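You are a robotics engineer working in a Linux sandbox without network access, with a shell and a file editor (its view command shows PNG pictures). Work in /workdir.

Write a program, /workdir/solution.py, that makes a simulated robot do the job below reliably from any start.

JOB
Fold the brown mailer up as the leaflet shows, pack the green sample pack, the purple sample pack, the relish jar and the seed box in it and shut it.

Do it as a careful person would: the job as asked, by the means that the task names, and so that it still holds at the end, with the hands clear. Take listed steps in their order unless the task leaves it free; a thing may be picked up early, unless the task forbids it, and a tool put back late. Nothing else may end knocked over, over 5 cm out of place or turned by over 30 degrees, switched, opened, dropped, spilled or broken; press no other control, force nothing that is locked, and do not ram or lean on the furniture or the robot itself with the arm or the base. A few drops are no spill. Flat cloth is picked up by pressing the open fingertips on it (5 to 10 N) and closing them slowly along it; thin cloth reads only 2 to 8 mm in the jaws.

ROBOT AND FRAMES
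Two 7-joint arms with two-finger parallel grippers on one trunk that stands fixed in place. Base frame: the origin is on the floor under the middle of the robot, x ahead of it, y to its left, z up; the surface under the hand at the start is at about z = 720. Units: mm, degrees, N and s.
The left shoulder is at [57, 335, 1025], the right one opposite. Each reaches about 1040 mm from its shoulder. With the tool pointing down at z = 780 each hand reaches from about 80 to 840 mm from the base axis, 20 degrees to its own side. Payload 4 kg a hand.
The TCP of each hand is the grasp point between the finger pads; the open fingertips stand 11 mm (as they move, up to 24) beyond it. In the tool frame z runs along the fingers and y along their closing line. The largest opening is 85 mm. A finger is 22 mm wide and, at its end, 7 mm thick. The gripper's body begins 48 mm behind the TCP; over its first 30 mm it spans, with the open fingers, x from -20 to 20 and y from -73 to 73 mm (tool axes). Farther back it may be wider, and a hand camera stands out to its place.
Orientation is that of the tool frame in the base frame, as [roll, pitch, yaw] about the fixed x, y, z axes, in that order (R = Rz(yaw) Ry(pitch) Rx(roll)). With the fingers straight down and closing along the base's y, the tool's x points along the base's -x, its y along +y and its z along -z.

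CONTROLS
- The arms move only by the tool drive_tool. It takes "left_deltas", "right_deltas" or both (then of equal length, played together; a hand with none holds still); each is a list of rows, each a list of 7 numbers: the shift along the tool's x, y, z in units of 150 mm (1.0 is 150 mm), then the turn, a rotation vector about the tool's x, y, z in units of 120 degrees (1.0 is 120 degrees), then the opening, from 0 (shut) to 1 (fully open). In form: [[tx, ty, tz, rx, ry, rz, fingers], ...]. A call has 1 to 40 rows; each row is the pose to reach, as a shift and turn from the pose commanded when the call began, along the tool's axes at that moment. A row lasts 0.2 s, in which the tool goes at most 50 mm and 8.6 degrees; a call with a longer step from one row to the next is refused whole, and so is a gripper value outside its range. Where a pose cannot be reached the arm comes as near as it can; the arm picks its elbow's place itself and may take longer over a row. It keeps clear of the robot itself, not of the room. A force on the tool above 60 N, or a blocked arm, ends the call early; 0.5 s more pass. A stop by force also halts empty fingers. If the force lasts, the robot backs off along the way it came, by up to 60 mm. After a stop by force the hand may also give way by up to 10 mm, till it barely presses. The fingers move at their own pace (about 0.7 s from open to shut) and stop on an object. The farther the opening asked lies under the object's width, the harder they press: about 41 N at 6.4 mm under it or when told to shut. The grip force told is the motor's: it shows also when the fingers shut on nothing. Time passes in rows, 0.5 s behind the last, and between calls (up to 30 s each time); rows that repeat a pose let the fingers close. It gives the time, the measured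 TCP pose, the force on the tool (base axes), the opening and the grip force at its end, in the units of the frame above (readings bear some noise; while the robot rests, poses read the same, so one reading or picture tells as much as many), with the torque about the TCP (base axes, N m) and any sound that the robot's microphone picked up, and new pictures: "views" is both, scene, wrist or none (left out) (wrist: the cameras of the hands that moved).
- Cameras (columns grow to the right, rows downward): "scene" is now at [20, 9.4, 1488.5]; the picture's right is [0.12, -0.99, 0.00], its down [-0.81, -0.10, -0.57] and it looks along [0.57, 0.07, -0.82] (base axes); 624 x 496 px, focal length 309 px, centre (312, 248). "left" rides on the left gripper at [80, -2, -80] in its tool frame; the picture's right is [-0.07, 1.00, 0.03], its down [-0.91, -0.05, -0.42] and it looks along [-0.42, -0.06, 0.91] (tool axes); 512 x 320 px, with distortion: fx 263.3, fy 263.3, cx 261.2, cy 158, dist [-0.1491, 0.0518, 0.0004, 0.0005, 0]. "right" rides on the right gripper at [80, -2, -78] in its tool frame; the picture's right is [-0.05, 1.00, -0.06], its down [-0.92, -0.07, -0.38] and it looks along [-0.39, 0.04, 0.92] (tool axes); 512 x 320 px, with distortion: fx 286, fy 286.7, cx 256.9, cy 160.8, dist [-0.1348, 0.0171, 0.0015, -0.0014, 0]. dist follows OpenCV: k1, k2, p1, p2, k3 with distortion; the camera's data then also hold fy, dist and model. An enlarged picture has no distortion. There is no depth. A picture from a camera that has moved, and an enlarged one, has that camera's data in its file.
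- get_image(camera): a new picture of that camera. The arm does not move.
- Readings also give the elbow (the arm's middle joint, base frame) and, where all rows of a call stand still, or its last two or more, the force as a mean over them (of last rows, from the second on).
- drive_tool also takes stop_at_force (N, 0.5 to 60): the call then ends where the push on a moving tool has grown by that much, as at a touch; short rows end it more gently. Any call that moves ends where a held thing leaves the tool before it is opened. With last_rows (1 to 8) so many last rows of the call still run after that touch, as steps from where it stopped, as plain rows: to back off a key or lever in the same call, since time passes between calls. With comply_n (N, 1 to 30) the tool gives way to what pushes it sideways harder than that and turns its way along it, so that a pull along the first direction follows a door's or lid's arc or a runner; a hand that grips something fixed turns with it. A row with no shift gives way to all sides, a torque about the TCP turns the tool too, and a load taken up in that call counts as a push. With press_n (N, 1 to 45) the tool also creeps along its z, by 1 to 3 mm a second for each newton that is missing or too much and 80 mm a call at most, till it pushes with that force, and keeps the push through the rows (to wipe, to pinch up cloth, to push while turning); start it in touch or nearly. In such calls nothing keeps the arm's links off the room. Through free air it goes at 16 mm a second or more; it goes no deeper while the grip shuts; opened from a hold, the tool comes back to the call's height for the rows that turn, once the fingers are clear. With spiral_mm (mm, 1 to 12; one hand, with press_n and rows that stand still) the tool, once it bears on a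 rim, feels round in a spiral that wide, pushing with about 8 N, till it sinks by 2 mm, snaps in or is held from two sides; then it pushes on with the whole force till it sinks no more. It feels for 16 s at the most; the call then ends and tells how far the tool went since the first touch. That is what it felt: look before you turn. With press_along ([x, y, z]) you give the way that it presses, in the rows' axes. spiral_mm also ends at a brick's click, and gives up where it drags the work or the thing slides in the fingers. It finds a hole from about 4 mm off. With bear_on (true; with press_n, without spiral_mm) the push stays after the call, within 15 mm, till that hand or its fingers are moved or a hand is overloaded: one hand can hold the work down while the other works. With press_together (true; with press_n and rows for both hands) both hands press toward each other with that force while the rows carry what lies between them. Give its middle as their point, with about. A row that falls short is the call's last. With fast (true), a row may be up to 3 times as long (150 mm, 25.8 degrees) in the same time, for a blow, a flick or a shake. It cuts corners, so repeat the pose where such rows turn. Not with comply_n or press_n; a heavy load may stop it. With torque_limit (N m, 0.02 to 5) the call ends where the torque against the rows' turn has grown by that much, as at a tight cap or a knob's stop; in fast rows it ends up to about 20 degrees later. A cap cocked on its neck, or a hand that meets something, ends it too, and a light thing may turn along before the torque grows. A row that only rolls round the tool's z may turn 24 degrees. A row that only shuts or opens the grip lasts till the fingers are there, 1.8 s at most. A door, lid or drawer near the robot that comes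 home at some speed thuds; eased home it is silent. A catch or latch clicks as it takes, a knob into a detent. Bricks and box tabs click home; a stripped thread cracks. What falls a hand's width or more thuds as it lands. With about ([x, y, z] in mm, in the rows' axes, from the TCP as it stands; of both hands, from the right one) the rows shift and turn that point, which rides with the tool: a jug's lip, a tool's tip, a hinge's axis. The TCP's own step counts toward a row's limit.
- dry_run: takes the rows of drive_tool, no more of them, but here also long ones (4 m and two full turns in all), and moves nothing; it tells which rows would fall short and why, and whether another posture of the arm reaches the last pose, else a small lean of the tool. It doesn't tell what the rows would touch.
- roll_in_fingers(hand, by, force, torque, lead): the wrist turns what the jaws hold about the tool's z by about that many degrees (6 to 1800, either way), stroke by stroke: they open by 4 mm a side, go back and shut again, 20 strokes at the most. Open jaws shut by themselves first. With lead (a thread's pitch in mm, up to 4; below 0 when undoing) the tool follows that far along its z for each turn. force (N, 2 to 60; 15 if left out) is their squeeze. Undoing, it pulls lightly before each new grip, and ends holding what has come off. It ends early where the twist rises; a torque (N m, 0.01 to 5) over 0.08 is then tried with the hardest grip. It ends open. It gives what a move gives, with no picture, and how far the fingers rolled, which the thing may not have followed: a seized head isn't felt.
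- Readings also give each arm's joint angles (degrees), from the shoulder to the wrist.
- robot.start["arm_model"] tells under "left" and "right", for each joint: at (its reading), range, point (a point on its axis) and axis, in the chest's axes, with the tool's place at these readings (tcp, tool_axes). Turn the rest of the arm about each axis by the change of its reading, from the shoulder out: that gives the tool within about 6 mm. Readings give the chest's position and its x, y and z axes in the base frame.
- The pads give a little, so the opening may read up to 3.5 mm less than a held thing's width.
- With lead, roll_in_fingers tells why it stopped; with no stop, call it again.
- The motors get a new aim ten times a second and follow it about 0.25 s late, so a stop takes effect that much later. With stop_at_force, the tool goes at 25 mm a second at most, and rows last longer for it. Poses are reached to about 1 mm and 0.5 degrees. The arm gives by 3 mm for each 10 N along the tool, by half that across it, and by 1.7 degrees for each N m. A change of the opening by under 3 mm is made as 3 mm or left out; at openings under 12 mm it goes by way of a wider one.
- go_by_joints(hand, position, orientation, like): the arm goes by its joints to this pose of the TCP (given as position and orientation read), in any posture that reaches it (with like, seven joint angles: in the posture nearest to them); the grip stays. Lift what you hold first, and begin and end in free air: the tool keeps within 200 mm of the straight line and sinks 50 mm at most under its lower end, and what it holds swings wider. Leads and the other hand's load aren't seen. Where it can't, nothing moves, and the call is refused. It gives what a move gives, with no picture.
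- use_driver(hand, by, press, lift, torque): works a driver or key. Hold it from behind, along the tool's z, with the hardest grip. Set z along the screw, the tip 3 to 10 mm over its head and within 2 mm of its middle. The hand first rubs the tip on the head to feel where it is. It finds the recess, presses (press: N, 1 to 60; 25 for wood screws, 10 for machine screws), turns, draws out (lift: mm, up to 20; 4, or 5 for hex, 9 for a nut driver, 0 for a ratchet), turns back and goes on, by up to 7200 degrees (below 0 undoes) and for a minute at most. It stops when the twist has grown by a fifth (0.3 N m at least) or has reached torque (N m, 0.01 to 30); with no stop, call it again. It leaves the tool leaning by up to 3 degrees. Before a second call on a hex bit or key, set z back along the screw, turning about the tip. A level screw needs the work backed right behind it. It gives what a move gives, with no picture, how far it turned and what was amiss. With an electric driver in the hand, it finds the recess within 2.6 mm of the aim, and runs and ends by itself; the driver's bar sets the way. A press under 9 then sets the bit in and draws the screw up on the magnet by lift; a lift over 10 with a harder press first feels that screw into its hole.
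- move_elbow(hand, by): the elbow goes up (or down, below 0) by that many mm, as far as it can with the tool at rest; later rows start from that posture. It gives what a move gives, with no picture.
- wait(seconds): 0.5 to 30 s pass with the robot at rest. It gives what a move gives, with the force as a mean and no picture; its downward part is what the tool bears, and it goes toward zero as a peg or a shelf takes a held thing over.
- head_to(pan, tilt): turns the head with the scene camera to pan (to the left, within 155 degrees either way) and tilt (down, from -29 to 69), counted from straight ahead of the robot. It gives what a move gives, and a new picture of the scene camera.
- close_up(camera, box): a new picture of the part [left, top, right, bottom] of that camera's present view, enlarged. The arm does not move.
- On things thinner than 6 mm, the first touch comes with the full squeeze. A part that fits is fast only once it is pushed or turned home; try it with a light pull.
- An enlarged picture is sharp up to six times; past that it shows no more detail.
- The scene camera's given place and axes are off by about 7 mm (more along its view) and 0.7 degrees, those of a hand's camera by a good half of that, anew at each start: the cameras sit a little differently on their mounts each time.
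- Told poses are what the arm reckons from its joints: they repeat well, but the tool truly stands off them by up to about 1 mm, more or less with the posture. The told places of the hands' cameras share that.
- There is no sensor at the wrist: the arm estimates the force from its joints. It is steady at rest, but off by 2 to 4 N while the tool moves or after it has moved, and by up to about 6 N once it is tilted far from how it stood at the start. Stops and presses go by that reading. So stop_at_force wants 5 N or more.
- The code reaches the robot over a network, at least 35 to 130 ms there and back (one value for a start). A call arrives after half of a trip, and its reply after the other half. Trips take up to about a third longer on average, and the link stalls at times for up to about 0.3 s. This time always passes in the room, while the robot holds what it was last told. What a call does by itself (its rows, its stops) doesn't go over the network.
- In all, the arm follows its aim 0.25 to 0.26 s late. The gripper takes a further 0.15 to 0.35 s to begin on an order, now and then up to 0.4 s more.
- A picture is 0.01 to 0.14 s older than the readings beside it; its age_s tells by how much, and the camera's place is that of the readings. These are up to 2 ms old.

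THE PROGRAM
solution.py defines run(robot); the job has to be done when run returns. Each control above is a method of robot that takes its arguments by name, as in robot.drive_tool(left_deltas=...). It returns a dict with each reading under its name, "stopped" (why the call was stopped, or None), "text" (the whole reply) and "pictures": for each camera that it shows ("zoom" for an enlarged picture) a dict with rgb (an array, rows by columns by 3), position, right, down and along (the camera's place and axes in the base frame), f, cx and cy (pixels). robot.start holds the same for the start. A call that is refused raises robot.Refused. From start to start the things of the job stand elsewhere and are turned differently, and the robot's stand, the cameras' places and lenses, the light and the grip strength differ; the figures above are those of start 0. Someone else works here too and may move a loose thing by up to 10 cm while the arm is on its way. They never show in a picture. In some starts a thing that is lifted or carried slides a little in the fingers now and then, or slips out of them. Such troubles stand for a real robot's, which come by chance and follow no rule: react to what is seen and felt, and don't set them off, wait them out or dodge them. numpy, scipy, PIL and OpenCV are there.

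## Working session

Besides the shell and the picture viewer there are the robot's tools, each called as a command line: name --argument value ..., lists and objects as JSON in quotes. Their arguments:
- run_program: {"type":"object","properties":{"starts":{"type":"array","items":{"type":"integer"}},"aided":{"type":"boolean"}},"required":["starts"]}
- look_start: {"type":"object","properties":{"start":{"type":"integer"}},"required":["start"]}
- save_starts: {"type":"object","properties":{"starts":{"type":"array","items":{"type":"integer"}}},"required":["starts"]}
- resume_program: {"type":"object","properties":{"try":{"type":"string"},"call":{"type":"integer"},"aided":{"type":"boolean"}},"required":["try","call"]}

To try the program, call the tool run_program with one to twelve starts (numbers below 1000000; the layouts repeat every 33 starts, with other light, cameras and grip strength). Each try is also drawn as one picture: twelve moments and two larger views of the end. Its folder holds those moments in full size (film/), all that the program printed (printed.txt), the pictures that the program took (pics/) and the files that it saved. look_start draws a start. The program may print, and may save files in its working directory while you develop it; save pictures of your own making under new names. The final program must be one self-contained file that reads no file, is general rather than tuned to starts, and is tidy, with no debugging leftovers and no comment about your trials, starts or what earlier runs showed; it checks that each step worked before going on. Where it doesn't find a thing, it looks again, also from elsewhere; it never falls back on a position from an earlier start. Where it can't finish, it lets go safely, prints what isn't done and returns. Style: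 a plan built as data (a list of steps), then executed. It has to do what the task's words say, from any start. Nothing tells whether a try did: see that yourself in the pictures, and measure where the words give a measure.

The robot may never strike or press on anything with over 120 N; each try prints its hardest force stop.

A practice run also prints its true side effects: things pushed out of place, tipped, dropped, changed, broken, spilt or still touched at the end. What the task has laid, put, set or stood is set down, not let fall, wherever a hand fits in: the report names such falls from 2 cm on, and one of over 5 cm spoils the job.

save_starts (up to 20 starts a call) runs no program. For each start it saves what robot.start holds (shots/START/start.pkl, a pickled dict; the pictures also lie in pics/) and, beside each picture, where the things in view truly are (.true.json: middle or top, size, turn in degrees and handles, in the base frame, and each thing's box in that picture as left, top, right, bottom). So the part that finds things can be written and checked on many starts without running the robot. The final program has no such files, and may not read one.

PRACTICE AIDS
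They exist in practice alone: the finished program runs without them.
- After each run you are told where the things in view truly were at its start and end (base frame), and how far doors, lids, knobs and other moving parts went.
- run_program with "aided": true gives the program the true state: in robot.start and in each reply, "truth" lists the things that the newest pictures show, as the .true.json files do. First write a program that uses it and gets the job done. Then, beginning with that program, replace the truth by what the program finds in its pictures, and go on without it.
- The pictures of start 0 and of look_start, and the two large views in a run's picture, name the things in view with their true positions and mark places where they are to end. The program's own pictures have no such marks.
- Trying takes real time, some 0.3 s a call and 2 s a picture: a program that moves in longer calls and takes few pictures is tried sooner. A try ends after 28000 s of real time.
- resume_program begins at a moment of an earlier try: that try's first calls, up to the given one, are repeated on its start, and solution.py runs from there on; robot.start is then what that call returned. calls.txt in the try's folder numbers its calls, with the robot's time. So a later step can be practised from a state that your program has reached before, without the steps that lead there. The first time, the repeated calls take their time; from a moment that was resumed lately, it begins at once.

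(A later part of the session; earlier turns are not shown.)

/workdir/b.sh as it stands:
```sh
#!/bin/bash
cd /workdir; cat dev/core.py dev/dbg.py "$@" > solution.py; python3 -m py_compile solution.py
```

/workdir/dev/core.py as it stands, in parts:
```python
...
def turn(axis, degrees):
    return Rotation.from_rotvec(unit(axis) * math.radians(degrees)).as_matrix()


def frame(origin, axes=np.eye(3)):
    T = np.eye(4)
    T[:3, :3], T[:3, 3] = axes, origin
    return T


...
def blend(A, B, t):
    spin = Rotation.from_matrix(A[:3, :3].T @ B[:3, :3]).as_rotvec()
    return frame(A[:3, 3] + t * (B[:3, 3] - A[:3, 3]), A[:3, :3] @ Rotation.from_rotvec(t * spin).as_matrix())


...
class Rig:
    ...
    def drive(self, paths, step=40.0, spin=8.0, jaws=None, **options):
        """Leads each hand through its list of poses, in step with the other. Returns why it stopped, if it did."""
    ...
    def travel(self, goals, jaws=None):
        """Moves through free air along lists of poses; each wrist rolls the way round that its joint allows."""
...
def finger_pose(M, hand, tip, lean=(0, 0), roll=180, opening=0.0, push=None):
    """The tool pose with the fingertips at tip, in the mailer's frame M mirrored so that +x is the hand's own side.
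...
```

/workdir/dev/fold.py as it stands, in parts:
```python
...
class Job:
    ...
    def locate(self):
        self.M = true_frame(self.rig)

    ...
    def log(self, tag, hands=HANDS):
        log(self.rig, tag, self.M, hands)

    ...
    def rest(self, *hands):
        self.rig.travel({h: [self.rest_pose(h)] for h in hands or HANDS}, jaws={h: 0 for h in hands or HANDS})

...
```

```bash
cd /workdir && cat dev/core.py dev/dbg.py dev/fold.py dev/x.py
```

```text
import math
import numpy as np
import cv2
from scipy.spatial.transform import Rotation

HANDS = ("left", "right")
X, Y, Z = np.eye(3)
FULL_OPENING = 85.0


def unit(v):
    v = np.asarray(v, float)
    return v / np.linalg.norm(v)


def turn(axis, degrees):
    return Rotation.from_rotvec(unit(axis) * math.radians(degrees)).as_matrix()


def frame(origin, axes=np.eye(3)):
    T = np.eye(4)
    T[:3, :3], T[:3, 3] = axes, origin
    return T


def apply(T, points):
    return np.asarray(points, float) @ T[:3, :3].T + T[:3, 3]


def tip_reach(opening):
    """How far the fingertips stand beyond the TCP at this opening."""
    return -33.0 + math.sqrt(57.0 ** 2 - (opening / 2 - 6.2) ** 2)


def tool_axes(along, camera_side):
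    z = unit(along)
    x = unit(np.asarray(camera_side, float) - z * np.dot(camera_side, z))
    return np.column_stack([x, np.cross(z, x), z])


def blend(A, B, t):
    spin = Rotation.from_matrix(A[:3, :3].T @ B[:3, :3]).as_rotvec()
    return frame(A[:3, 3] + t * (B[:3, 3] - A[:3, 3]), A[:3, :3] @ Rotation.from_rotvec(t * spin).as_matrix())


def gap(A, B):
    """Distance and angle between two poses."""
    return (np.linalg.norm(B[:3, 3] - A[:3, 3]),
            math.degrees(Rotation.from_matrix(A[:3, :3].T @ B[:3, :3]).magnitude()))


class Rig:
    """The robot, driven through absolute tool poses."""

    def __init__(self, robot):
        self.robot, self.reading = robot, robot.start
        self.aim = {h: self.pose(h) for h in HANDS}
        self.jaws = {h: self.reading[h + "_opening"] for h in HANDS}

    def pose(self, hand):
        axes = Rotation.from_euler("xyz", self.reading[hand + "_orientation"], degrees=True).as_matrix()
        return frame(self.reading[hand + "_position"], axes)

    def force(self, hand):
        return np.array(self.reading[hand + "_ft_force"])

    def call(self, control, **arguments):
        reply = getattr(self.robot, control)(**arguments)
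        self.reading = {**self.reading, **reply}
        return reply

    def drive(self, paths, step=40.0, spin=8.0, jaws=None, **options):
        """Leads each hand through its list of poses, in step with the other. Returns why it stopped, if it did."""
        self.jaws.update(jaws or {})
        count = max(len(p) for p in paths.values())
        paths = {h: [self.aim[h]] + list(p) + [p[-1]] * (count - len(p)) for h, p in paths.items()}
        rows = {h: [] for h in paths}
        for i in range(count):
            gaps = [gap(p[i], p[i + 1]) for p in paths.values()]
            n = max(1, math.ceil(max(max(d / step, a / spin) for d, a in gaps) - 1e-6))
            for h, p in paths.items():
                rows[h] += [blend(p[i], p[i + 1], (k + 1) / n) for k in range(n)]
        for first in range(0, len(next(iter(rows.values()))), 40):
            deltas = {}
            for h in rows:
                back = np.linalg.inv(self.aim[h])
                deltas[h + "_deltas"] = [
                    [*map(float, D[:3, 3] / 150), *map(float, Rotation.from_matrix(D[:3, :3]).as_rotvec(degrees=True) / 120),
                     float(np.clip(self.jaws[h] / FULL_OPENING, 0, 1))]
                    for D in (back @ T for T in rows[h][first:first + 40])]
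            reply = self.call("drive_tool", **deltas, **options)
            stopped = reply["stopped"] or ("out of reach" if "out of reach" in reply["text"] else None)
            for h in rows:
                self.aim[h] = self.pose(h) if stopped else rows[h][first:first + 40][-1]
            if stopped:
                return stopped
        return None

    def travel(self, goals, jaws=None):
        """Moves through free air along lists of poses; each wrist rolls the way round that its joint allows."""
        count = max(len(g) for g in goals.values())
        goals = {h: [self.aim[h]] + list(g) + [g[-1]] * (count - len(g)) for h, g in goals.items()}
        paths = {h: [] for h in goals}
        for i in range(count):
            ends = {h: (posture(h, g[i]), posture(h, g[i + 1])) for h, g in goals.items()}
            n = max(1, math.ceil(max(max(np.linalg.norm((b - a)[:3]) / 44, np.linalg.norm((b - a)[3:]) / 8.2) for a, b in ends.values())))
            for h, (a, b) in ends.items():
                paths[h] += [from_posture(a + (b - a) * (k + 1) / n) for k in range(n)]
        return self.drive(paths, step=49.0, spin=8.5, jaws=jaws)


SIDE = {"left": -1, "right": 1}
OTHER = {"left": "right", "right": "left"}
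DOWN = np.diag([1.0, -1.0, -1.0])


def swing_to(along):
    """The rotation vector, in degrees, that tips a hanging tool into this direction."""
    axis = np.cross(-Z, along)
    size = np.linalg.norm(axis)
    return axis / size * math.degrees(math.atan2(size, -along[2])) if size > 1e-9 else np.zeros(3)


def posture(hand, T):
    """A pose as position, lean and roll; the roll is counted within the range of that hand's wrist."""
    swing = swing_to(T[:3, 2])
    upright = Rotation.from_rotvec(-swing, degrees=True).apply(T[:3, 0])
    roll = (SIDE[hand] * math.degrees(math.atan2(upright[1], upright[0])) + 140) % 360 - 140
    return np.r_[T[:3, 3], swing[:2], SIDE[hand] * roll]


def from_posture(p):
    return frame(p[:3], Rotation.from_rotvec([p[3], p[4], 0], degrees=True).as_matrix() @ turn(Z, p[5]) @ DOWN)


def cos(degrees):
    return math.cos(math.radians(degrees))


def sin(degrees):
    return math.sin(math.radians(degrees))


def finger_pose(M, hand, tip, lean=(0, 0), roll=180, opening=0.0, push=None):
    """The tool pose with the fingertips at tip, in the mailer's frame M mirrored so that +x is the hand's own side.

    lean: degrees outward and toward the lid. roll: 0 has the camera toward the lid, 90 inward, 180 to the front.
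    With push, it is the fingertips' foremost corner in that direction that comes to lie at tip.
    """
    along = unit([-math.tan(math.radians(lean[0])), -math.tan(math.radians(lean[1])), -1])
    camera = Rotation.from_rotvec(swing_to(along), degrees=True).apply([-sin(roll), cos(roll), 0])
    tip = np.array(tip, float)
    if push is not None:
        push = unit(push)
        tip -= push * (11 * abs(push @ camera) + (opening / 2 + 6.5) * abs(push @ np.cross(along, camera)))
    mirror = np.array([SIDE[hand], 1, 1])
    return M @ frame((tip - along * tip_reach(opening)) * mirror, tool_axes(along * mirror, camera * mirror))

# ---- development helpers
from PIL import Image
import time as _time
np.set_printoptions(precision=1, suppress=True, linewidth=200)
def out(*a):
    with open('log.txt','a') as f: print(*a,file=f)
def tr(rig, name):
    for t in rig.reading.get('truth', []):
        if t['name'] == name: return t
def true_frame(rig):
    m = tr(rig, 'brown mailer')
    return frame([m['centre'][0], m['centre'][1], m['foot_top_z'][0]], turn(Z, m['yaw']))
AB={'left':'L','right':'R','back':'b','front':'f','wall':'W','ear':'E','outer':'o','inner':'i','top':'t','lid':'lid','wing':'Wg','tuck':'tuck','flap':''}
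def angles(rig):
    m = tr(rig, 'brown mailer')
    s = f"M{m['centre'][0]:.0f},{m['centre'][1]:.0f},{m['centre'][2]:.0f} y{m['yaw']:.0f} t{m['tilt']} " if m else ''
    return s + ' '.join(sorted(''.join(AB[w] for w in t['name'].split()[2:]) + f"={t['now']:.0f}" for t in rig.reading.get('truth', []) if 'moves' in t and t['name'].startswith('brown') and abs(t['now'])>0.4))
def log(rig, tag, M=np.eye(4), hands=HANDS):
    Mi = np.linalg.inv(M); s = f"[{rig.reading['time']:.0f}] {tag}: "
    for h in hands:
        P = Mi @ rig.pose(h); A = Mi @ rig.aim[h]
        tip = P[:3, 3] + P[:3, 2] * tip_reach(rig.reading[h + '_opening'])
        s += f"{h[0]} tip{tip} err{P[:3,3]-A[:3,3]} F{Mi[:3,:3] @ rig.force(h)} o{rig.reading[h+'_opening']} | "
    ex=[l[:400] for l in rig.reading['text'].split('\n') if not l.startswith(('time','left_','right_','chest','head')) and 'joints allow a turn' not in l and 'times; it has' not in l and l]
    out(s + angles(rig), ex or '')
_n=[0]
def snap(rig, name, M, cam='scene', half=230, at=(0,50,30)):
    p = rig.reading.get('pics0',{}).get(cam) or rig.robot.start['pictures'].get(cam)
    if p is None or cam!='scene':
        p = rig.call('get_image',camera=cam)['pictures'][cam]
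        rig.reading['pics0']={**rig.reading.get('pics0',{}),cam:p}
    if cam=='scene':
        d = apply(M, at) - p['position']; z = d @ p['along']
        u, v = p['cx'] + p['f'] * (d @ p['right']) / z, p['cy'] + p['f'] * (d @ p['down']) / z
        w = half * p['f'] / z
        p = rig.call('close_up', camera=cam, box=[int(u - w), int(v - .8 * w), int(u + w), int(v + .8 * w)])['pictures']['zoom']
    _n[0]+=1
    Image.fromarray(p['rgb']).save(f's{_n[0]:02d}_{name}.png')
def tp(M, tip, along=(0,0,-1), cam=(0,-1,0), opening=0, at=(0,0,0)):
    R = tool_axes(along, cam)
    return M @ frame(np.array(tip, float) - R @ (np.array(at,float) + Z*tip_reach(opening)), R)
def lean(ax, ay):
    """finger direction when the hand's top leans ax degrees toward +x and ay toward +y"""
    return unit([-math.tan(math.radians(ax)), -math.tan(math.radians(ay)), -1])

GIVE_ACROSS, GIVE_DOWN = 0.65, 0.43


class Job:
    def __init__(self, robot):
        self.rig = Rig(robot)
        self.M = None
        self.held = {}

    def locate(self):
        self.M = true_frame(self.rig)

    def at(self, hand, tip, *args, **kw):
        return finger_pose(self.M, hand, tip, *args, **kw)

    def log(self, tag, hands=HANDS):
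        log(self.rig, tag, self.M, hands)

    def rest_pose(self, hand):
        return self.at(hand, (250, -40, 170), (15, 0), 135)

    def rest(self, *hands):
        self.rig.travel({h: [self.rest_pose(h)] for h in hands or HANDS}, jaws={h: 0 for h in hands or HANDS})

    def hold_path(self, hand, point, lean, roll, height=70):
        self.held[hand] = (point, lean, roll)
        return [self.at(hand, (*point, z), lean, roll) for z in (height, 14)]

    def hold_pose(self, hand, force, shift=(0, 0)):
        point, lean, roll = self.held[hand]
        return self.at(hand, (*np.add(point, shift), 3 - force * 0.52), lean, roll, push=-Z)

    def unhold(self, hand, height=70):
        point, lean, roll = self.held.pop(hand)
        self.rig.drive({hand: [self.at(hand, (*point, z), lean, roll) for z in (0, 12, 40, height)]})


def pry(job, hand, hinge, outward, length, hold_at, roll, force):
    rig, other = job.rig, OTHER[hand]
    job.locate()
    hinge, outward = np.array([*hinge, 0.0]), np.array([*outward, 0.0])

    def edge(angle, radius, offset=(0, 0, 0)):
        return job.at(hand, hinge + radius * (cos(angle) * outward + sin(angle) * Z) + offset, (0, 0), roll, push=-outward)

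    def loaded(angle):
        bend = force / 4.8 * min(1, angle / 15)
        inward, up = force * cos(angle) + bend * sin(angle), bend * cos(angle) - force * sin(angle)
        return edge(angle, length - 3.5, -outward * (2.5 + GIVE_ACROSS * inward) + Z * GIVE_DOWN * up)

    rig.travel({other: job.hold_path(other, (-hold_at[0], hold_at[1]), (35, 0), 170),
                hand: [edge(0, length + 10, 70 * Z), edge(0, length + 10, 10 * Z)]}, jaws={hand: 0, other: 0})
    rig.drive({other: [job.hold_pose(other, 16 + force)], hand: [edge(0, length + 7, -Z)]}, step=8)
    job.log('down')
    rig.drive({other: [job.hold_pose(other, 16 + force, outward[:2] * [-1, 1] * force / 2)], hand: [loaded(0)]}, step=6)
    job.log('push')
    rig.drive({hand: [loaded(a) for a in range(3, 61, 3)]})
    job.log('lifted')
    rig.drive({other: [job.hold_pose(other, 16 + force)], hand: [edge(50, length + 6), edge(45, length + 35)]}, step=15)
    job.unhold(other)
    job.log('pried', [])


def drag(job, hand, goal):
    rig = job.rig
    job.locate()
    start = job.M
    P = lambda M, z: finger_pose(M, hand, (110, 0, z), (0, 0), 90, 85)
    rig.travel({hand: [P(start, 60), P(start, 10)]}, jaws={hand: 85})
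    rig.drive({hand: [P(start, -2)]}, step=5)
    while rig.drive({hand: [P(goal, -2)]}, step=15, spin=5):
        job.log('drag stop')
    rig.drive({hand: [P(goal, 10), P(goal, 60)]})
    job.log('dragged', [])


def raise_back(job):
    rig, hand, other = job.rig, 'right', 'left'
    job.locate()
    def P(angle, radius, lean, dz=0):
        n = np.array([0, -sin(angle), cos(angle)]) if angle > 75 else -Y
        return job.at(hand, (-10, 56.5 + radius * cos(angle), 1.5 + radius * sin(angle) + dz), (10, lean), 90, push=n)
    rig.travel({other: job.hold_path(other, (120, -25), (45, 0), 170),
                hand: [P(0, 232, 12, 60), P(0, 230, 12, 10)]}, jaws={hand: 0, other: 0})
    rig.drive({other: [job.hold_pose(other, 35)], hand: [P(0, 225, 12, 3)]}, step=8)
    job.log('down')
    for a, r, l, dz in ((0, 208, 12, 3), (8, 207, 12, 0), (16, 207, 15, 0), (30, 205, 15, 0), (45, 203, 15, 0), (60, 200, 15, 0), (75, 197, 15, 0), (90, 192, 10, 0), (110, 180, 5, 0), (125, 140, 0, 0), (135, 110, 0, 0), (146, 100, 0, 0)):
        rig.drive({hand: [P(a, r, l, dz)]}, step=10)
        job.log(f'a{a}', [hand])
    rig.drive({hand: [P(130, 110, 0), P(115, 160, 5), P(100, 210, 10), P(90, 260, 10)]}, step=20)
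    job.unhold(other)
    job.log('back', [])
    rig.travel({hand: [job.at(hand, (200, 30, 260), (10, 0), 110), job.rest_pose(hand)], other: [job.rest_pose(other)]})


def raise_front(job, top=149):
    rig, hand, other = job.rig, 'right', 'left'
    job.locate()
    def P(angle, radius=45):
        n = np.array([0, sin(angle), cos(angle)])
        return job.at(hand, np.array([45, -56.5 - radius * cos(angle), 1.5 + radius * sin(angle)]) - 1.5 * n, (20, -25), 180, push=n)
    rig.travel({other: job.hold_path(other, (20, 20), (35, -10), 180),
                hand: [P(50, 110), P(10, 80)]}, jaws={hand: 0, other: 0})
    rig.drive({other: [job.hold_pose(other, 30)], hand: [P(10, 70)]}, step=8)
    job.log('down')
    rig.drive({hand: [P(a) for a in np.linspace(15, top, 15)]}, step=12)
    job.log('top')
    rig.drive({hand: [P(a) for a in np.linspace(top, 70, 7)[1:]] + [P(65, 100)]})
    job.unhold(other)
    job.log('front', [])
def run(robot):
    job = Job(robot); job.locate()
    job.rest()
    drag(job, 'right', frame((450, 0, job.M[2, 3]), turn(Z, -90)))
    pry(job, 'right', (25, 224.2), (0, 1), 51.3, (25, 135), 60, 21)
    pry(job, 'right', (160, 0), (1, 0), 57.5, (110, 0), 150, 15)
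    pry(job, 'right', (30, -56.5), (0, -1), 57.5, (25, 30), 120, 24)
    job.rest()
    pry(job, 'left', (160, 0), (1, 0), 57.5, (110, 0), 150, 15)
    job.rest()
    raise_back(job)
    raise_front(job)
    job.rest()
    snap(job.rig, 'a', job.M)
```

View /workdir/start0/pics/000_scene.png

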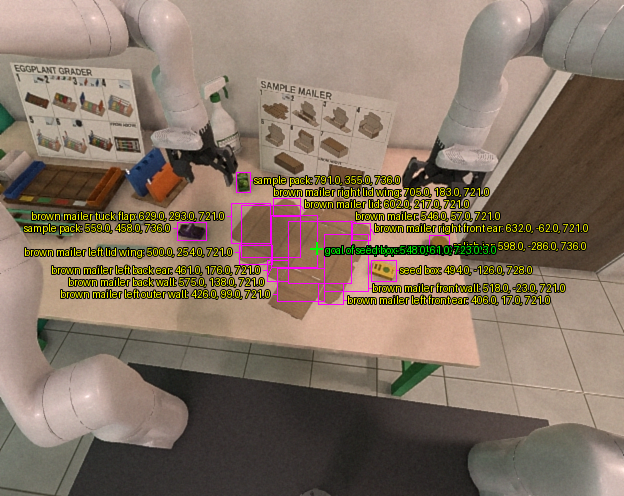

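View /workdir/dev/mosaic.png

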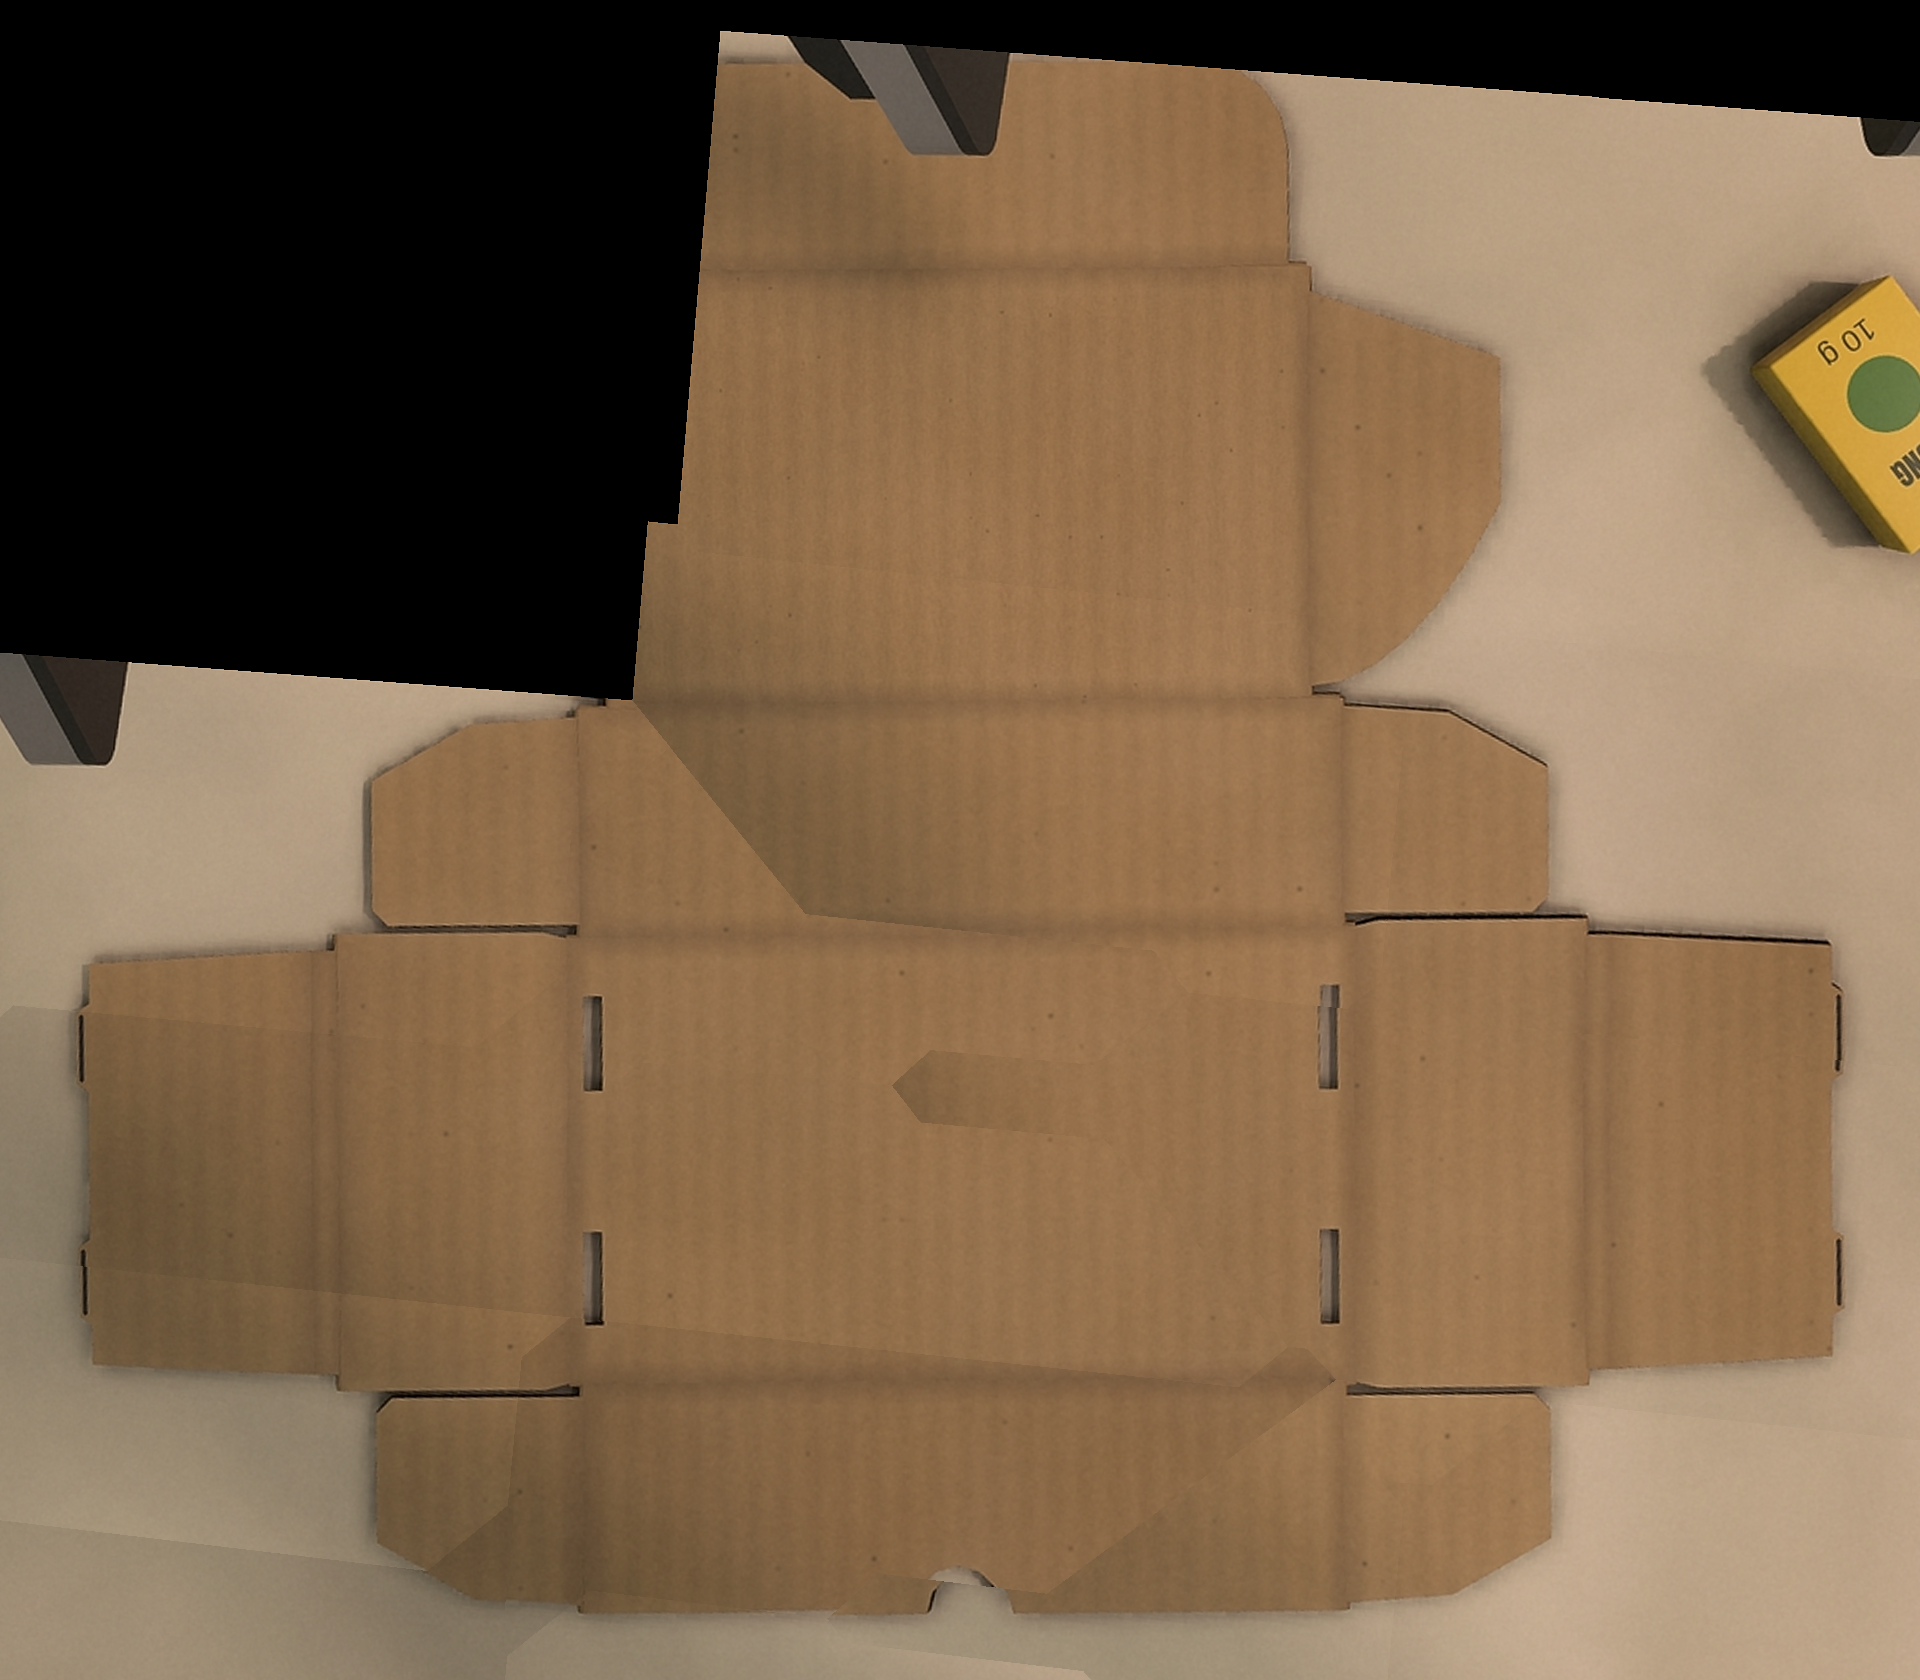

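```bash
cd /workdir && ls runs/018_start68 runs/018_start68/* pics | head -80; cat runs/018_start68/log.txt; head -20 runs/018_start68/calls.txt | cut -c1-300
```

```text
runs/018_start68/calls.txt
runs/018_start68/film.png
runs/018_start68/log.txt
runs/018_start68/printed.txt
runs/018_start68/s01_a.png
runs/018_start68/solution.py

pics:

runs/018_start68:
calls.txt
film
film.png
log.txt
pics
printed.txt
s01_a.png
solution.py

runs/018_start68/film:
00_0s.png
01_12s.png
02_19s.png
03_33s.png
04_46s.png
05_58s.png
06_64s.png
07_77s.png
08_89s.png
09_101s.png
10_108s.png
11_121s.png

runs/018_start68/pics:
000_left.json
000_left.png
000_right.json
000_right.png
000_scene.json
000_scene.png
073_zoom.json
073_zoom.png
[9] dragged: M462,-13,722 y-110 t0  
[13] down: l tip[ 25.2 134.9   5.1] err[ 0.1 -0.2 16.5] F[ -6.3 -10.2  24.5] o0.0 | r tip[ 24.6 293.3   0.7] err[-0.3 -0.3  1.7] F[ 0.  -2.3  2.9] o0.0 | M462,-13,722 y-110 t0  
[15] push: l tip[ 26.8 140.9   4.9] err[ 1.6 -4.4 16.3] F[ -6.8 -19.2  29.1] o0.0 | r tip[ 24.6 283.7   7.9] err[ 0.  15.7  7.8] F[-4.4 25.9  0.9] o0.0 | M462,-13,722 y-110 t0 tuck=8 
[19] lifted: l tip[ 26.9 141.3   4.9] err[ 1.8 -4.  16.3] F[ -6.5 -18.1  28.1] o0.0 | r tip[ 24.6 256.6  46.6] err[-0.2  8.6 12.1] F[ 0.8 11.5 11.4] o0.0 | M462,-13,722 y-110 t0 tuck=62 
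[23] pried: M462,-13,722 y-110 t0 tuck=28 
[27] down: l tip[109.6  -0.8   5.1] err[-0.5 -1.  13.5] F[-5.1 -7.7 23.6] o0.0 | r tip[235.6  -0.2   0.4] err[ 0.1 -0.2  1.4] F[ 1.8 -2.7  4. ] o0.0 | M462,-13,722 y-110 t0  
[29] push: l tip[110.1  -0.2   5. ] err[-7.3 -0.4 13.5] F[-15.3 -10.7  27.6] o0.0 | r tip[227.1  -0.2   0.7] err[13.5 -0.1  0.7] F[24.5  2.   3.6] o0.0 | M462,-13,722 y-110 t0  
[33] lifted: l tip[110.3   0.9   4.9] err[-7.1  0.6 13.4] F[-14.6  -8.5  25.3] o0.0 | r tip[194.8  -1.7  50.4] err[ 5.5 -1.6  8.6] F[15.3 -5.2 21.8] o0.0 | M465,-13,722 y-111 t0 RiW=63 
[36] pried: M465,-13,722 y-111 t0 RWt=1 RiW=29 
[40] down: l tip[25.1 29.7  5.1] err[-0.  -0.6 18.1] F[-5.7 -9.2 35.5] o0.0 | r tip[  29.5 -132.7    0.6] err[-0.6 -0.6  1.6] F[-0.4 -2.2  2.6] o0.0 | M465,-13,722 y-111 t0 RWt=1 
[42] push: l tip[23.8 30.5  5.2] err[-1.3 11.7 18.2] F[-1.5  9.  27.6] o0.0 | r tip[  30.4 -117.9    0.6] err[  0.3 -13.8   0.6] F[  0.9 -22.1   3.5] o0.0 | M469,-14,722 y-110 t0 RWt=1 
[46] lifted: l tip[23.8 30.5  5.2] err[-1.3 11.7 18.2] F[-1.5  9.4 27. ] o0.0 | r tip[ 30.2 -94.1  47.3] err[ -0.  -12.2   8.4] F[  5.3 -22.   20.5] o0.0 | M469,-14,722 y-110 t0 RWt=1 fW=54 
[50] pried: M469,-14,722 y-110 t0 RWt=1 fW=23 
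[57] down: l tip[-235.7   -0.5    0.7] err[-0.2 -0.6  1.7] F[-1.  -0.8  5.7] o0.0 | r tip[-110.2    0.4    4.9] err[ 0.   0.2 13.1] F[ 7.6 -6.4 23.6] o0.0 | M469,-14,722 y-110 t0 fW=23 
[58] push: l tip[-227.2   -0.3    0.8] err[-13.9  -0.4   0.8] F[-18.3  -2.    4.4] o0.0 | r tip[-112.6    1.     4.7] err[ 4.9  0.8 13.1] F[16.8 -7.6 26.8] o0.0 | M469,-14,722 y-110 t0 fW=23 
[63] lifted: l tip[-196.8   -0.5   50.7] err[-7.5 -0.4  8.9] F[-10.7  -4.3  17.2] o0.0 | r tip[-112.7    1.1    4.7] err[ 4.9  0.9 13.1] F[16.4 -7.3 26.3] o0.0 | M469,-14,722 y-110 t0 LiW=63 fW=23 
[67] pried: M469,-14,722 y-110 t0 LWt=1 LiW=29 fW=23 
[77] down: l tip[-119.9  -25.4    7.7] err[0. 0. 0.] F[-0.5  1.3  3.5] o0.0 | r tip[ -6.  285.2  23.4] err[0. 0. 0.] F[ 1.6 -1.7  1.4] o0.0 | M469,-14,722 y-110 t0 LWt=-1 LiW=20 fW=23 tuck=28 ['right hand out of reach, approached as far as the arm can: row 8 (row 8: joint 4 at its end (1 is at the shoulder); short by 7.0 mm and 1.0 degrees)']
[78] a0: r tip[-10.  271.8   5.3] err[0.  0.7 0.8] F[0.5 0.4 1.3] o0.0 | M462,-9,722 y-111 t0 LiW=20 fW=23 tuck=25 
[80] a8: r tip[ -9.9 267.5  29.6] err[ 0.1 -0.5 -0.7] F[ 0.1 -2.   0.4] o0.0 | M461,-9,722 y-111 t0 LiW=20 fW=23 lid=3 tuck=28 
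[81] a16: r tip[ -8.9 260.8  58.4] err[ 1.3 -1.3 -0.2] F[ 0.9 -1.  -0.2] o0.0 | M461,-9,722 y-111 t0 LiW=20 fW=23 tuck=29 
[83] a30: r tip[ -9.2 240.8 104.3] err[0.9 0.2 0.3] F[ 0.7 -1.7 -1.5] o0.0 | M461,-9,722 y-111 t0 LiW=20 fW=23 tuck=29 
[85] a45: r tip[ -9.1 206.6 144.4] err[ 1.   0.1 -0.7] F[ 1.8 -1.4 -0.8] o0.0 | M461,-9,722 y-111 t0 LiW=20 fW=23 tuck=29 
[87] a60: r tip[ -8.9 163.2 173.6] err[ 1.2  0.2 -1.1] F[ 0.2 -1.6  0.2] o0.0 | M461,-9,722 y-111 t0 LiW=20 fW=23 tuck=29 
[89] a75: r tip[ -8.6 113.  191.7] err[ 1.5 -1.  -0.1] F[-0.2  0.2  0.2] o0.0 | M461,-9,722 y-111 t0 LiW=20 fW=23 tuck=29 
[91] a90: r tip[ -8.4  63.3 192.9] err[ 1.6  0.3 -0.7] F[ 2.1 -0.7  1.5] o0.0 | M461,-9,722 y-111 t0 LiW=20 fW=23 
[93] a110: r tip[ -7.8   1.2 173.1] err[2.4 0.1 0.2] F[ 0.7 -0.5 -1.3] o0.0 | M461,-9,722 y-111 t0 LiW=20 fW=23 
[95] a125: r tip[ -8.5 -18.9 119.7] err[ 1.6 -0.4 -0.2] F[ 1.1 -0.4  0.3] o0.0 | M461,-9,722 y-111 t0 LiW=20 fW=23 
[96] a135: r tip[ -8.9 -17.9  83. ] err[ 1.2 -0.8 -0.5] F[-0.  -2.  -0.2] o0.0 | M461,-9,722 y-111 t0 LiW=20 fW=23 
[98] a146: r tip[ -9.3 -23.2  61.3] err[ 0.8  0.3 -0.4] F[ 0.7 -1.7  0.7] o0.0 | M461,-9,722 y-111 t0 LiW=20 fW=23 
[103] back: M461,-9,722 y-111 t0 LiW=21 fW=23 
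[110] down: l tip[-19.7  20.2   5.9] err[ 0.2  0.2 13.2] F[-2.7 -6.5 27.9] o0.0 | r tip[  45.8 -128.1    6.2] err[ 1.  -0.9  1.9] F[ 0.4 -2.5  2.3] o0.0 | M461,-9,722 y-111 t0 LiW=21 fW=23 
[114] top: l tip[-19.7  20.8   5.7] err[ 0.2  0.8 13. ] F[-2.6 -4.5 26.2] o0.0 | r tip[ 45.4 -25.3  33.2] err[ 0.7 -4.7  4.3] F[  3.7 -11.    7.1] o0.0 | M462,-10,722 y-110 t0 LfE=-8 RWt=1 RfE=-8 RiW=28 fW=140 
[118] front: M462,-10,722 y-110 t0 LfE=-0 LiW=21 RfE=-0 fW=70 
1 2.4 s drive_tool
2 4.9 s drive_tool
3 6.1 s drive_tool
4 7.6 s drive_tool
5 8.8 s drive_tool
6 11.7 s drive_tool
7 13.1 s drive_tool
8 14.7 s drive_tool
9 19.3 s drive_tool
10 21.4 s drive_tool
11 22.9 s drive_tool
12 26.1 s drive_tool
13 27.4 s drive_tool
14 28.8 s drive_tool
15 33.4 s drive_tool
16 34.9 s drive_tool
17 36.4 s drive_tool
18 38.6 s drive_tool
19 40.0 s drive_tool
20 41.6 s drive_tool
```

```bash
cd /workdir && ls shots/2 shots/2/pics; python3 -c "
import json,glob
seen={}
for f in glob.glob('shots/2/pics/*.true.json')+glob.glob('shots/2/*.true.json'):
    d=json.load(open(f))
    for t in (d if isinstance(d,list) else d.get('things',d)):
        seen[t['name']]=t
for k,t in seen.items():
    if 'mailer' in k or 'goal' in k or 'pack' in k or 'jar' in k or 'seed' in k: print(json.dumps(t)[:420])
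"
```

```text
shots/2:
pics
start.pkl

shots/2/pics:
000_left.json
000_left.png
000_left.true.json
000_right.json
000_right.png
000_right.true.json
000_scene.json
000_scene.png
000_scene.true.json
{"name": "brown mailer", "centre": [462.0, -13.0, 722.0], "size": [196.0, 113.0, 3.0], "yaw": -110.0, "tilt": 0, "foot_top_z": [720.0, 723.0], "box": [23, -12, 196, 120]}
{"name": "sample pack", "centre": [737.0, 140.0, 738.0], "size": [35.0, 69.0, 35.0], "yaw": -112.0, "tilt": 0, "foot_top_z": [720.0, 755.0], "box": [224, 206, 259, 253]}
{"name": "brown mailer inside", "top": [466.0, -14.0, 723.0], "size": [152.0, 86.0], "yaw": -110.0}
{"name": "relish jar", "centre": [702.0, 282.0, 738.0], "size": [46.0, 46.0, 35.0], "yaw": -94.0, "tilt": 0, "foot_top_z": [720.0, 756.0], "box": [316, 191, 351, 228]}
{"name": "seed box", "centre": [558.0, -293.0, 729.0], "size": [37.0, 57.0, 17.0], "yaw": 107.0, "tilt": 0, "foot_top_z": [720.0, 737.0]}
{"name": "brown mailer left inner wall", "centre": [527.0, 168.0, 722.0], "handles": [[534.0, 187.0, 722.0]], "moves": "turns", "axis": [0.94, -0.34, 0.0], "pivot": [517.0, 141.0, 722.0], "now": 0.0, "shut_open": [90.0, 0.0], "box": [221, 46, 288, 135]}
{"name": "brown mailer left wall top", "centre": [516.0, 138.0, 722.0], "moves": "turns", "axis": [0.94, -0.34, 0.0], "pivot": [515.0, 134.0, 722.0], "now": 0.0, "shut_open": [90.0, 0.0], "box": [216, 44, 245, 126]}
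{"name": "brown mailer left outer wall", "centre": [505.0, 107.0, 722.0], "moves": "turns", "axis": [0.94, -0.34, 0.0], "pivot": [495.0, 80.0, 722.0], "now": -0.0, "shut_open": [90.0, 0.0], "box": [173, 26, 242, 128]}
{"name": "brown mailer left back ear", "centre": [582.0, 72.0, 722.0], "handles": [[585.0, 91.0, 722.0]], "moves": "turns", "axis": [0.94, -0.34, 0.0], "pivot": [575.0, 47.0, 722.0], "now": 0.0, "shut_open": [90.0, 0.0], "box": [163, 116, 208, 156]}
{"name": "brown mailer left front ear", "centre": [423.0, 128.0, 722.0], "handles": [[433.0, 145.0, 722.0]], "moves": "turns", "axis": [0.94, -0.34, 0.0], "pivot": [413.0, 106.0, 722.0], "now": -0.0, "shut_open": [90.0, 0.0], "box": [191, -13, 244, 36]}
{"name": "brown mailer left lid wing", "centre": [659.0, 32.0, 722.0], "handles": [[677.0, 46.0, 722.0]], "moves": "turns", "axis": [0.94, -0.34, 0.0], "pivot": [649.0, 12.0, 722.0], "now": 0.0, "shut_open": [90.0, 0.0], "box": [146, 153, 185, 211]}
{"name": "brown mailer right back ear", "centre": [501.0, -154.0, 722.0], "handles": [[490.0, -171.0, 722.0]], "moves": "turns", "axis": [-0.94, 0.34, 0.0], "pivot": [511.0, -131.0, 722.0], "now": 0.0, "shut_open": [90.0, 0.0], "box": [-4, 67, 33, 117]}
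{"name": "brown mailer right lid wing", "centre": [586.0, -172.0, 722.0], "handles": [[590.0, -195.0, 722.0]], "moves": "turns", "axis": [-0.94, 0.34, 0.0], "pivot": [591.0, -151.0, 722.0], "now": 0.0, "shut_open": [90.0, 0.0], "box": [4, 120, 39, 181]}
{"name": "brown mailer back wall", "centre": [543.0, -42.0, 722.0], "moves": "turns", "axis": [-0.34, -0.94, 0.0], "pivot": [515.0, -32.0, 722.0], "now": -0.0, "shut_open": [90.0, 0.0], "box": [29, 69, 172, 154]}
{"name": "brown mailer front wall", "centre": [382.0, 16.0, 722.0], "moves": "turns", "axis": [0.34, 0.94, 0.0], "pivot": [409.0, 6.0, 722.0], "now": 0.0, "shut_open": [90.0, 0.0], "box": [82, -12, 201, 33]}
```

```bash
cd /workdir && cat > dev/x.py <<'EOF'
def trydrag(job, hand, pt, roll, opening, z, dyaw, shift=(0,0,0), spin=5):
    rig = job.rig
    job.locate()
    start = job.M
    goal = frame(start[:3,3]+shift, turn(Z,dyaw)@start[:3,:3])
    P = lambda M, z: finger_pose(M, hand, (*pt, z), (0, 0), roll, opening)
    rig.travel({hand: [P(start, 40), P(start, 10)]}, jaws={hand: opening})
    rig.drive({hand: [P(start, z)]}, step=5)
    job.log(f'down {pt} {z} {dyaw}', [hand])
    while rig.drive({hand: [P(blend(start,goal,t), z) for t in np.linspace(0,1,math.ceil(abs(dyaw)/spin)+2)[1:]]}, step=15, spin=spin):
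        job.log('drag stop'); break
    job.log('end', [hand])
    rig.drive({hand: [P(goal, 10), P(goal, 40)]})

def run(robot):
    job = Job(robot); job.locate()
    job.rest()
    trydrag(job,'right',(110,0),90,85,-2,20)
    trydrag(job,'right',(110,0),90,85,-8,20)
    trydrag(job,'right',(127,0),90,85,-2,20)
    trydrag(job,'right',(127,0),90,85,-8,20)
    trydrag(job,'right',(150,0),90,85,-8,-20, spin=2)
EOF
./b.sh dev/fold.py dev/x.py
```

```text
(no output)
```

run_program --starts '[68,2]' --aided true

```text
start 68: the program ran to its end; ended at 31 s after 21 calls; force stops 0; side effects: none; picture: runs/019_start68/film.png
truly, at the start (base frame, mm): brown mailer middle [462.0, -13.0, 722.0], turned -110.0 degrees; sample pack middle [705.0, -334.0, 738.0], turned -49.0 degrees; brown mailer inside top [466.0, -14.0, 723.0], turned -110.0 degrees; sample pack middle [737.0, 140.0, 738.0], turned -112.0 degrees; relish jar middle [702.0, 282.0, 738.0], turned -94.0 degrees; seed box middle [558.0, -294.0, 729.0], turned 107.0 degrees; brown mailer right back ear middle [501.0, -154.0, 722.0], turned to 0.0 degrees (shut 90.0, open 0.0); brown mailer right lid wing middle [586.0, -172.0, 722.0], turned to 0.0 degrees (shut 90.0, open 0.0); brown mailer right wall top middle [408.0, -163.0, 722.0], turned to 0.0 degrees (shut 90.0, open 0.0); brown mailer right inner wall middle [397.0, -193.0, 722.0], turned to 0.0 degrees (shut 90.0, open 0.0); brown mailer right outer wall middle [419.0, -133.0, 722.0], turned to -0.0 degrees (shut 90.0, open 0.0); brown mailer back wall middle [543.0, -42.0, 722.0], turned to -0.0 degrees (shut 90.0, open 0.0); brown mailer lid middle [621.0, -70.0, 722.0], turned to -0.0 degrees (shut 90.0,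 open 0.0); brown mailer left inner wall middle [527.0, 167.0, 722.0], turned to 0.0 degrees (shut 90.0, open 0.0); brown mailer left wall top middle [516.0, 137.0, 722.0], turned to 0.0 degrees (shut 90.0, open 0.0); brown mailer right front ear middle [342.0, -97.0, 722.0], turned to -0.0 degrees (shut 90.0, open 0.0)
truly, at the end (base frame, mm): brown mailer middle [465.0, -15.0, 722.0], turned -107.0 degrees; sample pack middle [705.0, -334.0, 738.0], turned -49.0 degrees; brown mailer inside top [469.0, -16.0, 724.0], turned -107.0 degrees; sample pack middle [737.0, 140.0, 738.0], turned -112.0 degrees; relish jar middle [702.0, 282.0, 738.0], turned -94.0 degrees; seed box middle [558.0, -294.0, 729.0], turned 107.0 degrees; brown mailer right wall top middle [417.0, -168.0, 722.0], turned to -0.0 degrees (shut 90.0, open 0.0); brown mailer right outer wall middle [427.0, -137.0, 722.0], turned to -0.0 degrees (shut 90.0, open 0.0); brown mailer right inner wall middle [408.0, -198.0, 722.0], turned to 0.1 degrees (shut 90.0, open 0.0); brown mailer right front ear middle [349.0, -104.0, 722.0], turned to 0.0 degrees (shut 90.0, open 0.0); brown mailer right back ear middle [510.0, -155.0, 722.0], turned to 0.0 degrees (shut 90.0, open 0.0); brown mailer front wall middle [384.0, 10.0, 722.0], turned to 0.0 degrees (shut 90.0, open 0.0); brown mailer back wall middle [547.0, -41.0, 722.0], turned to -0.0 degrees (shut 90.0, open 0.0); brown mailer left inner wall middle [523.0, 168.0, 722.0], turned to 0.0 degrees (shut 90.0, open 0.0); brown mailer right lid wing middle [595.0, -169.0, 722.0], turned to 0.0 degrees (shut 90.0, open 0.0); brown mailer left wall top middle [513.0, 137.0, 722.0], turned to 0.0 degrees (shut 90.0, open 0.0)
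truly, parts that move: brown mailer right back ear turns from 90 (shut) to 0 (open) degrees: 0 at the start, 0 to 0 on the way, 0 at the end; brown mailer right lid wing turns from 90 (shut) to 0 (open) degrees: 0 at the start, 0 to 0 on the way, 0 at the end; brown mailer right wall top turns from 90 (shut) to 0 (open) degrees: 0 at the start, -0.1 to 0.3 on the way, -0 at the end; brown mailer right inner wall turns from 90 (shut) to 0 (open) degrees: 0 at the start, 0 to 0.2 on the way, 0.1 at the end; brown mailer right outer wall turns from 90 (shut) to 0 (open) degrees: -0 at the start, -0 to -0 on the way, -0 at the end; brown mailer back wall turns from 90 (shut) to 0 (open) degrees: -0 at the start, -0 to -0 on the way, -0 at the end; brown mailer lid turns from 90 (shut) to 0 (open) degrees: -0 at the start, -0 to -0 on the way, -0 at the end; brown mailer left inner wall turns from 90 (shut) to 0 (open) degrees: 0 at the start, 0 to 0 on the way, 0 at the end

start 2: the program ran to its end; ended at 30 s after 21 calls; force stops 0; side effects: none; picture: runs/019_start2/film.png
truly, at the start (base frame, mm): brown mailer middle [462.0, -13.0, 722.0], turned -110.0 degrees; sample pack middle [705.0, -333.0, 738.0], turned -49.0 degrees; brown mailer inside top [466.0, -14.0, 723.0], turned -110.0 degrees; sample pack middle [737.0, 140.0, 738.0], turned -112.0 degrees; relish jar middle [702.0, 282.0, 738.0], turned -94.0 degrees; seed box middle [558.0, -293.0, 729.0], turned 107.0 degrees; brown mailer left inner wall middle [527.0, 168.0, 722.0], turned to 0.0 degrees (shut 90.0, open 0.0); brown mailer left wall top middle [516.0, 138.0, 722.0], turned to 0.0 degrees (shut 90.0, open 0.0); brown mailer left outer wall middle [505.0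, 107.0, 722.0], turned to -0.0 degrees (shut 90.0, open 0.0); brown mailer left back ear middle [582.0, 72.0, 722.0], turned to 0.0 degrees (shut 90.0, open 0.0); brown mailer left front ear middle [423.0, 128.0, 722.0], turned to -0.0 degrees (shut 90.0, open 0.0); brown mailer left lid wing middle [659.0, 32.0, 722.0], turned to 0.0 degrees (shut 90.0, open 0.0); brown mailer right back ear middle [501.0, -154.0, 722.0], turned to 0.0 degrees (shut 90.0, open 0.0); brown mailer right lid wing middle [586.0, -172.0, 722.0], turned to 0.0 degrees (shut 90.0, open 0.0); brown mailer back wall middle [543.0, -42.0, 722.0], turned to -0.0 degrees (shut 90.0, open 0.0); brown mailer front wall middle [382.0, 16.0, 722.0], turned to 0.0 degrees (shut 90.0, open 0.0)
truly, at the end (base frame, mm): brown mailer middle [465.0, -7.0, 722.0], turned -52.0 degrees; sample pack middle [705.0, -333.0, 738.0], turned -49.0 degrees; brown mailer inside top [468.0, -5.0, 724.0], turned -52.0 degrees; sample pack middle [752.0, 139.0, 738.0], turned -107.0 degrees; relish jar middle [702.0, 282.0, 738.0], turned -94.0 degrees; seed box middle [558.0, -293.0, 729.0], turned 107.0 degrees; brown mailer right wall top middle [563.0, -134.0, 722.0], turned to 0.0 degrees (shut 90.0, open 0.0); brown mailer right outer wall middle [543.0, -108.0, 722.0], turned to -0.0 degrees (shut 90.0, open 0.0); brown mailer right inner wall middle [582.0, -159.0, 722.0], turned to 0.0 degrees (shut 90.0, open 0.0); brown mailer right front ear middle [472.0, -154.0, 722.0], turned to 0.1 degrees (shut 90.0, open 0.0); brown mailer right back ear middle [605.0, -50.0, 722.0], turned to 0.0 degrees (shut 90.0, open 0.0); brown mailer front wall middle [397.0, -60.0, 722.0], turned to 0.0 degrees (shut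 90.0, open 0.0); brown mailer back wall middle [532.0, 45.0, 722.0], turned to -0.0 degrees (shut 90.0, open 0.0); brown mailer right lid wing middle [666.0, 12.0, 722.0], turned to 0.1 degrees (shut 90.0, open 0.0); brown mailer left lid wing middle [533.0, 183.0, 722.0], turned to 0.0 degrees (shut 90.0, open 0.0); brown mailer left back ear middle [458.0, 139.0, 722.0], turned to 0.0 degrees (shut 90.0, open 0.0)
truly, parts that move: brown mailer left inner wall turns from 90 (shut) to 0 (open) degrees: 0 at the start, 0 to 0 on the way, 0 at the end; brown mailer left wall top turns from 90 (shut) to 0 (open) degrees: 0 at the start, 0 to 0 on the way, 0 at the end; brown mailer left outer wall turns from 90 (shut) to 0 (open) degrees: -0 at the start, -0 to -0 on the way, -0 at the end; brown mailer left back ear turns from 90 (shut) to 0 (open) degrees: 0 at the start, 0 to 0 on the way, 0 at the end; brown mailer left front ear turns from 90 (shut) to 0 (open) degrees: -0 at the start, -0 to -0 on the way, -0 at the end; brown mailer left lid wing turns from 90 (shut) to 0 (open) degrees: 0 at the start, 0 to 0 on the way, 0 at the end; brown mailer right back ear turns from 90 (shut) to 0 (open) degrees: 0 at the start, 0 to 0 on the way, 0 at the end; brown mailer right lid wing turns from 90 (shut) to 0 (open) degrees: 0 at the start, 0 to 0.1 on the way, 0.1 at the end
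```

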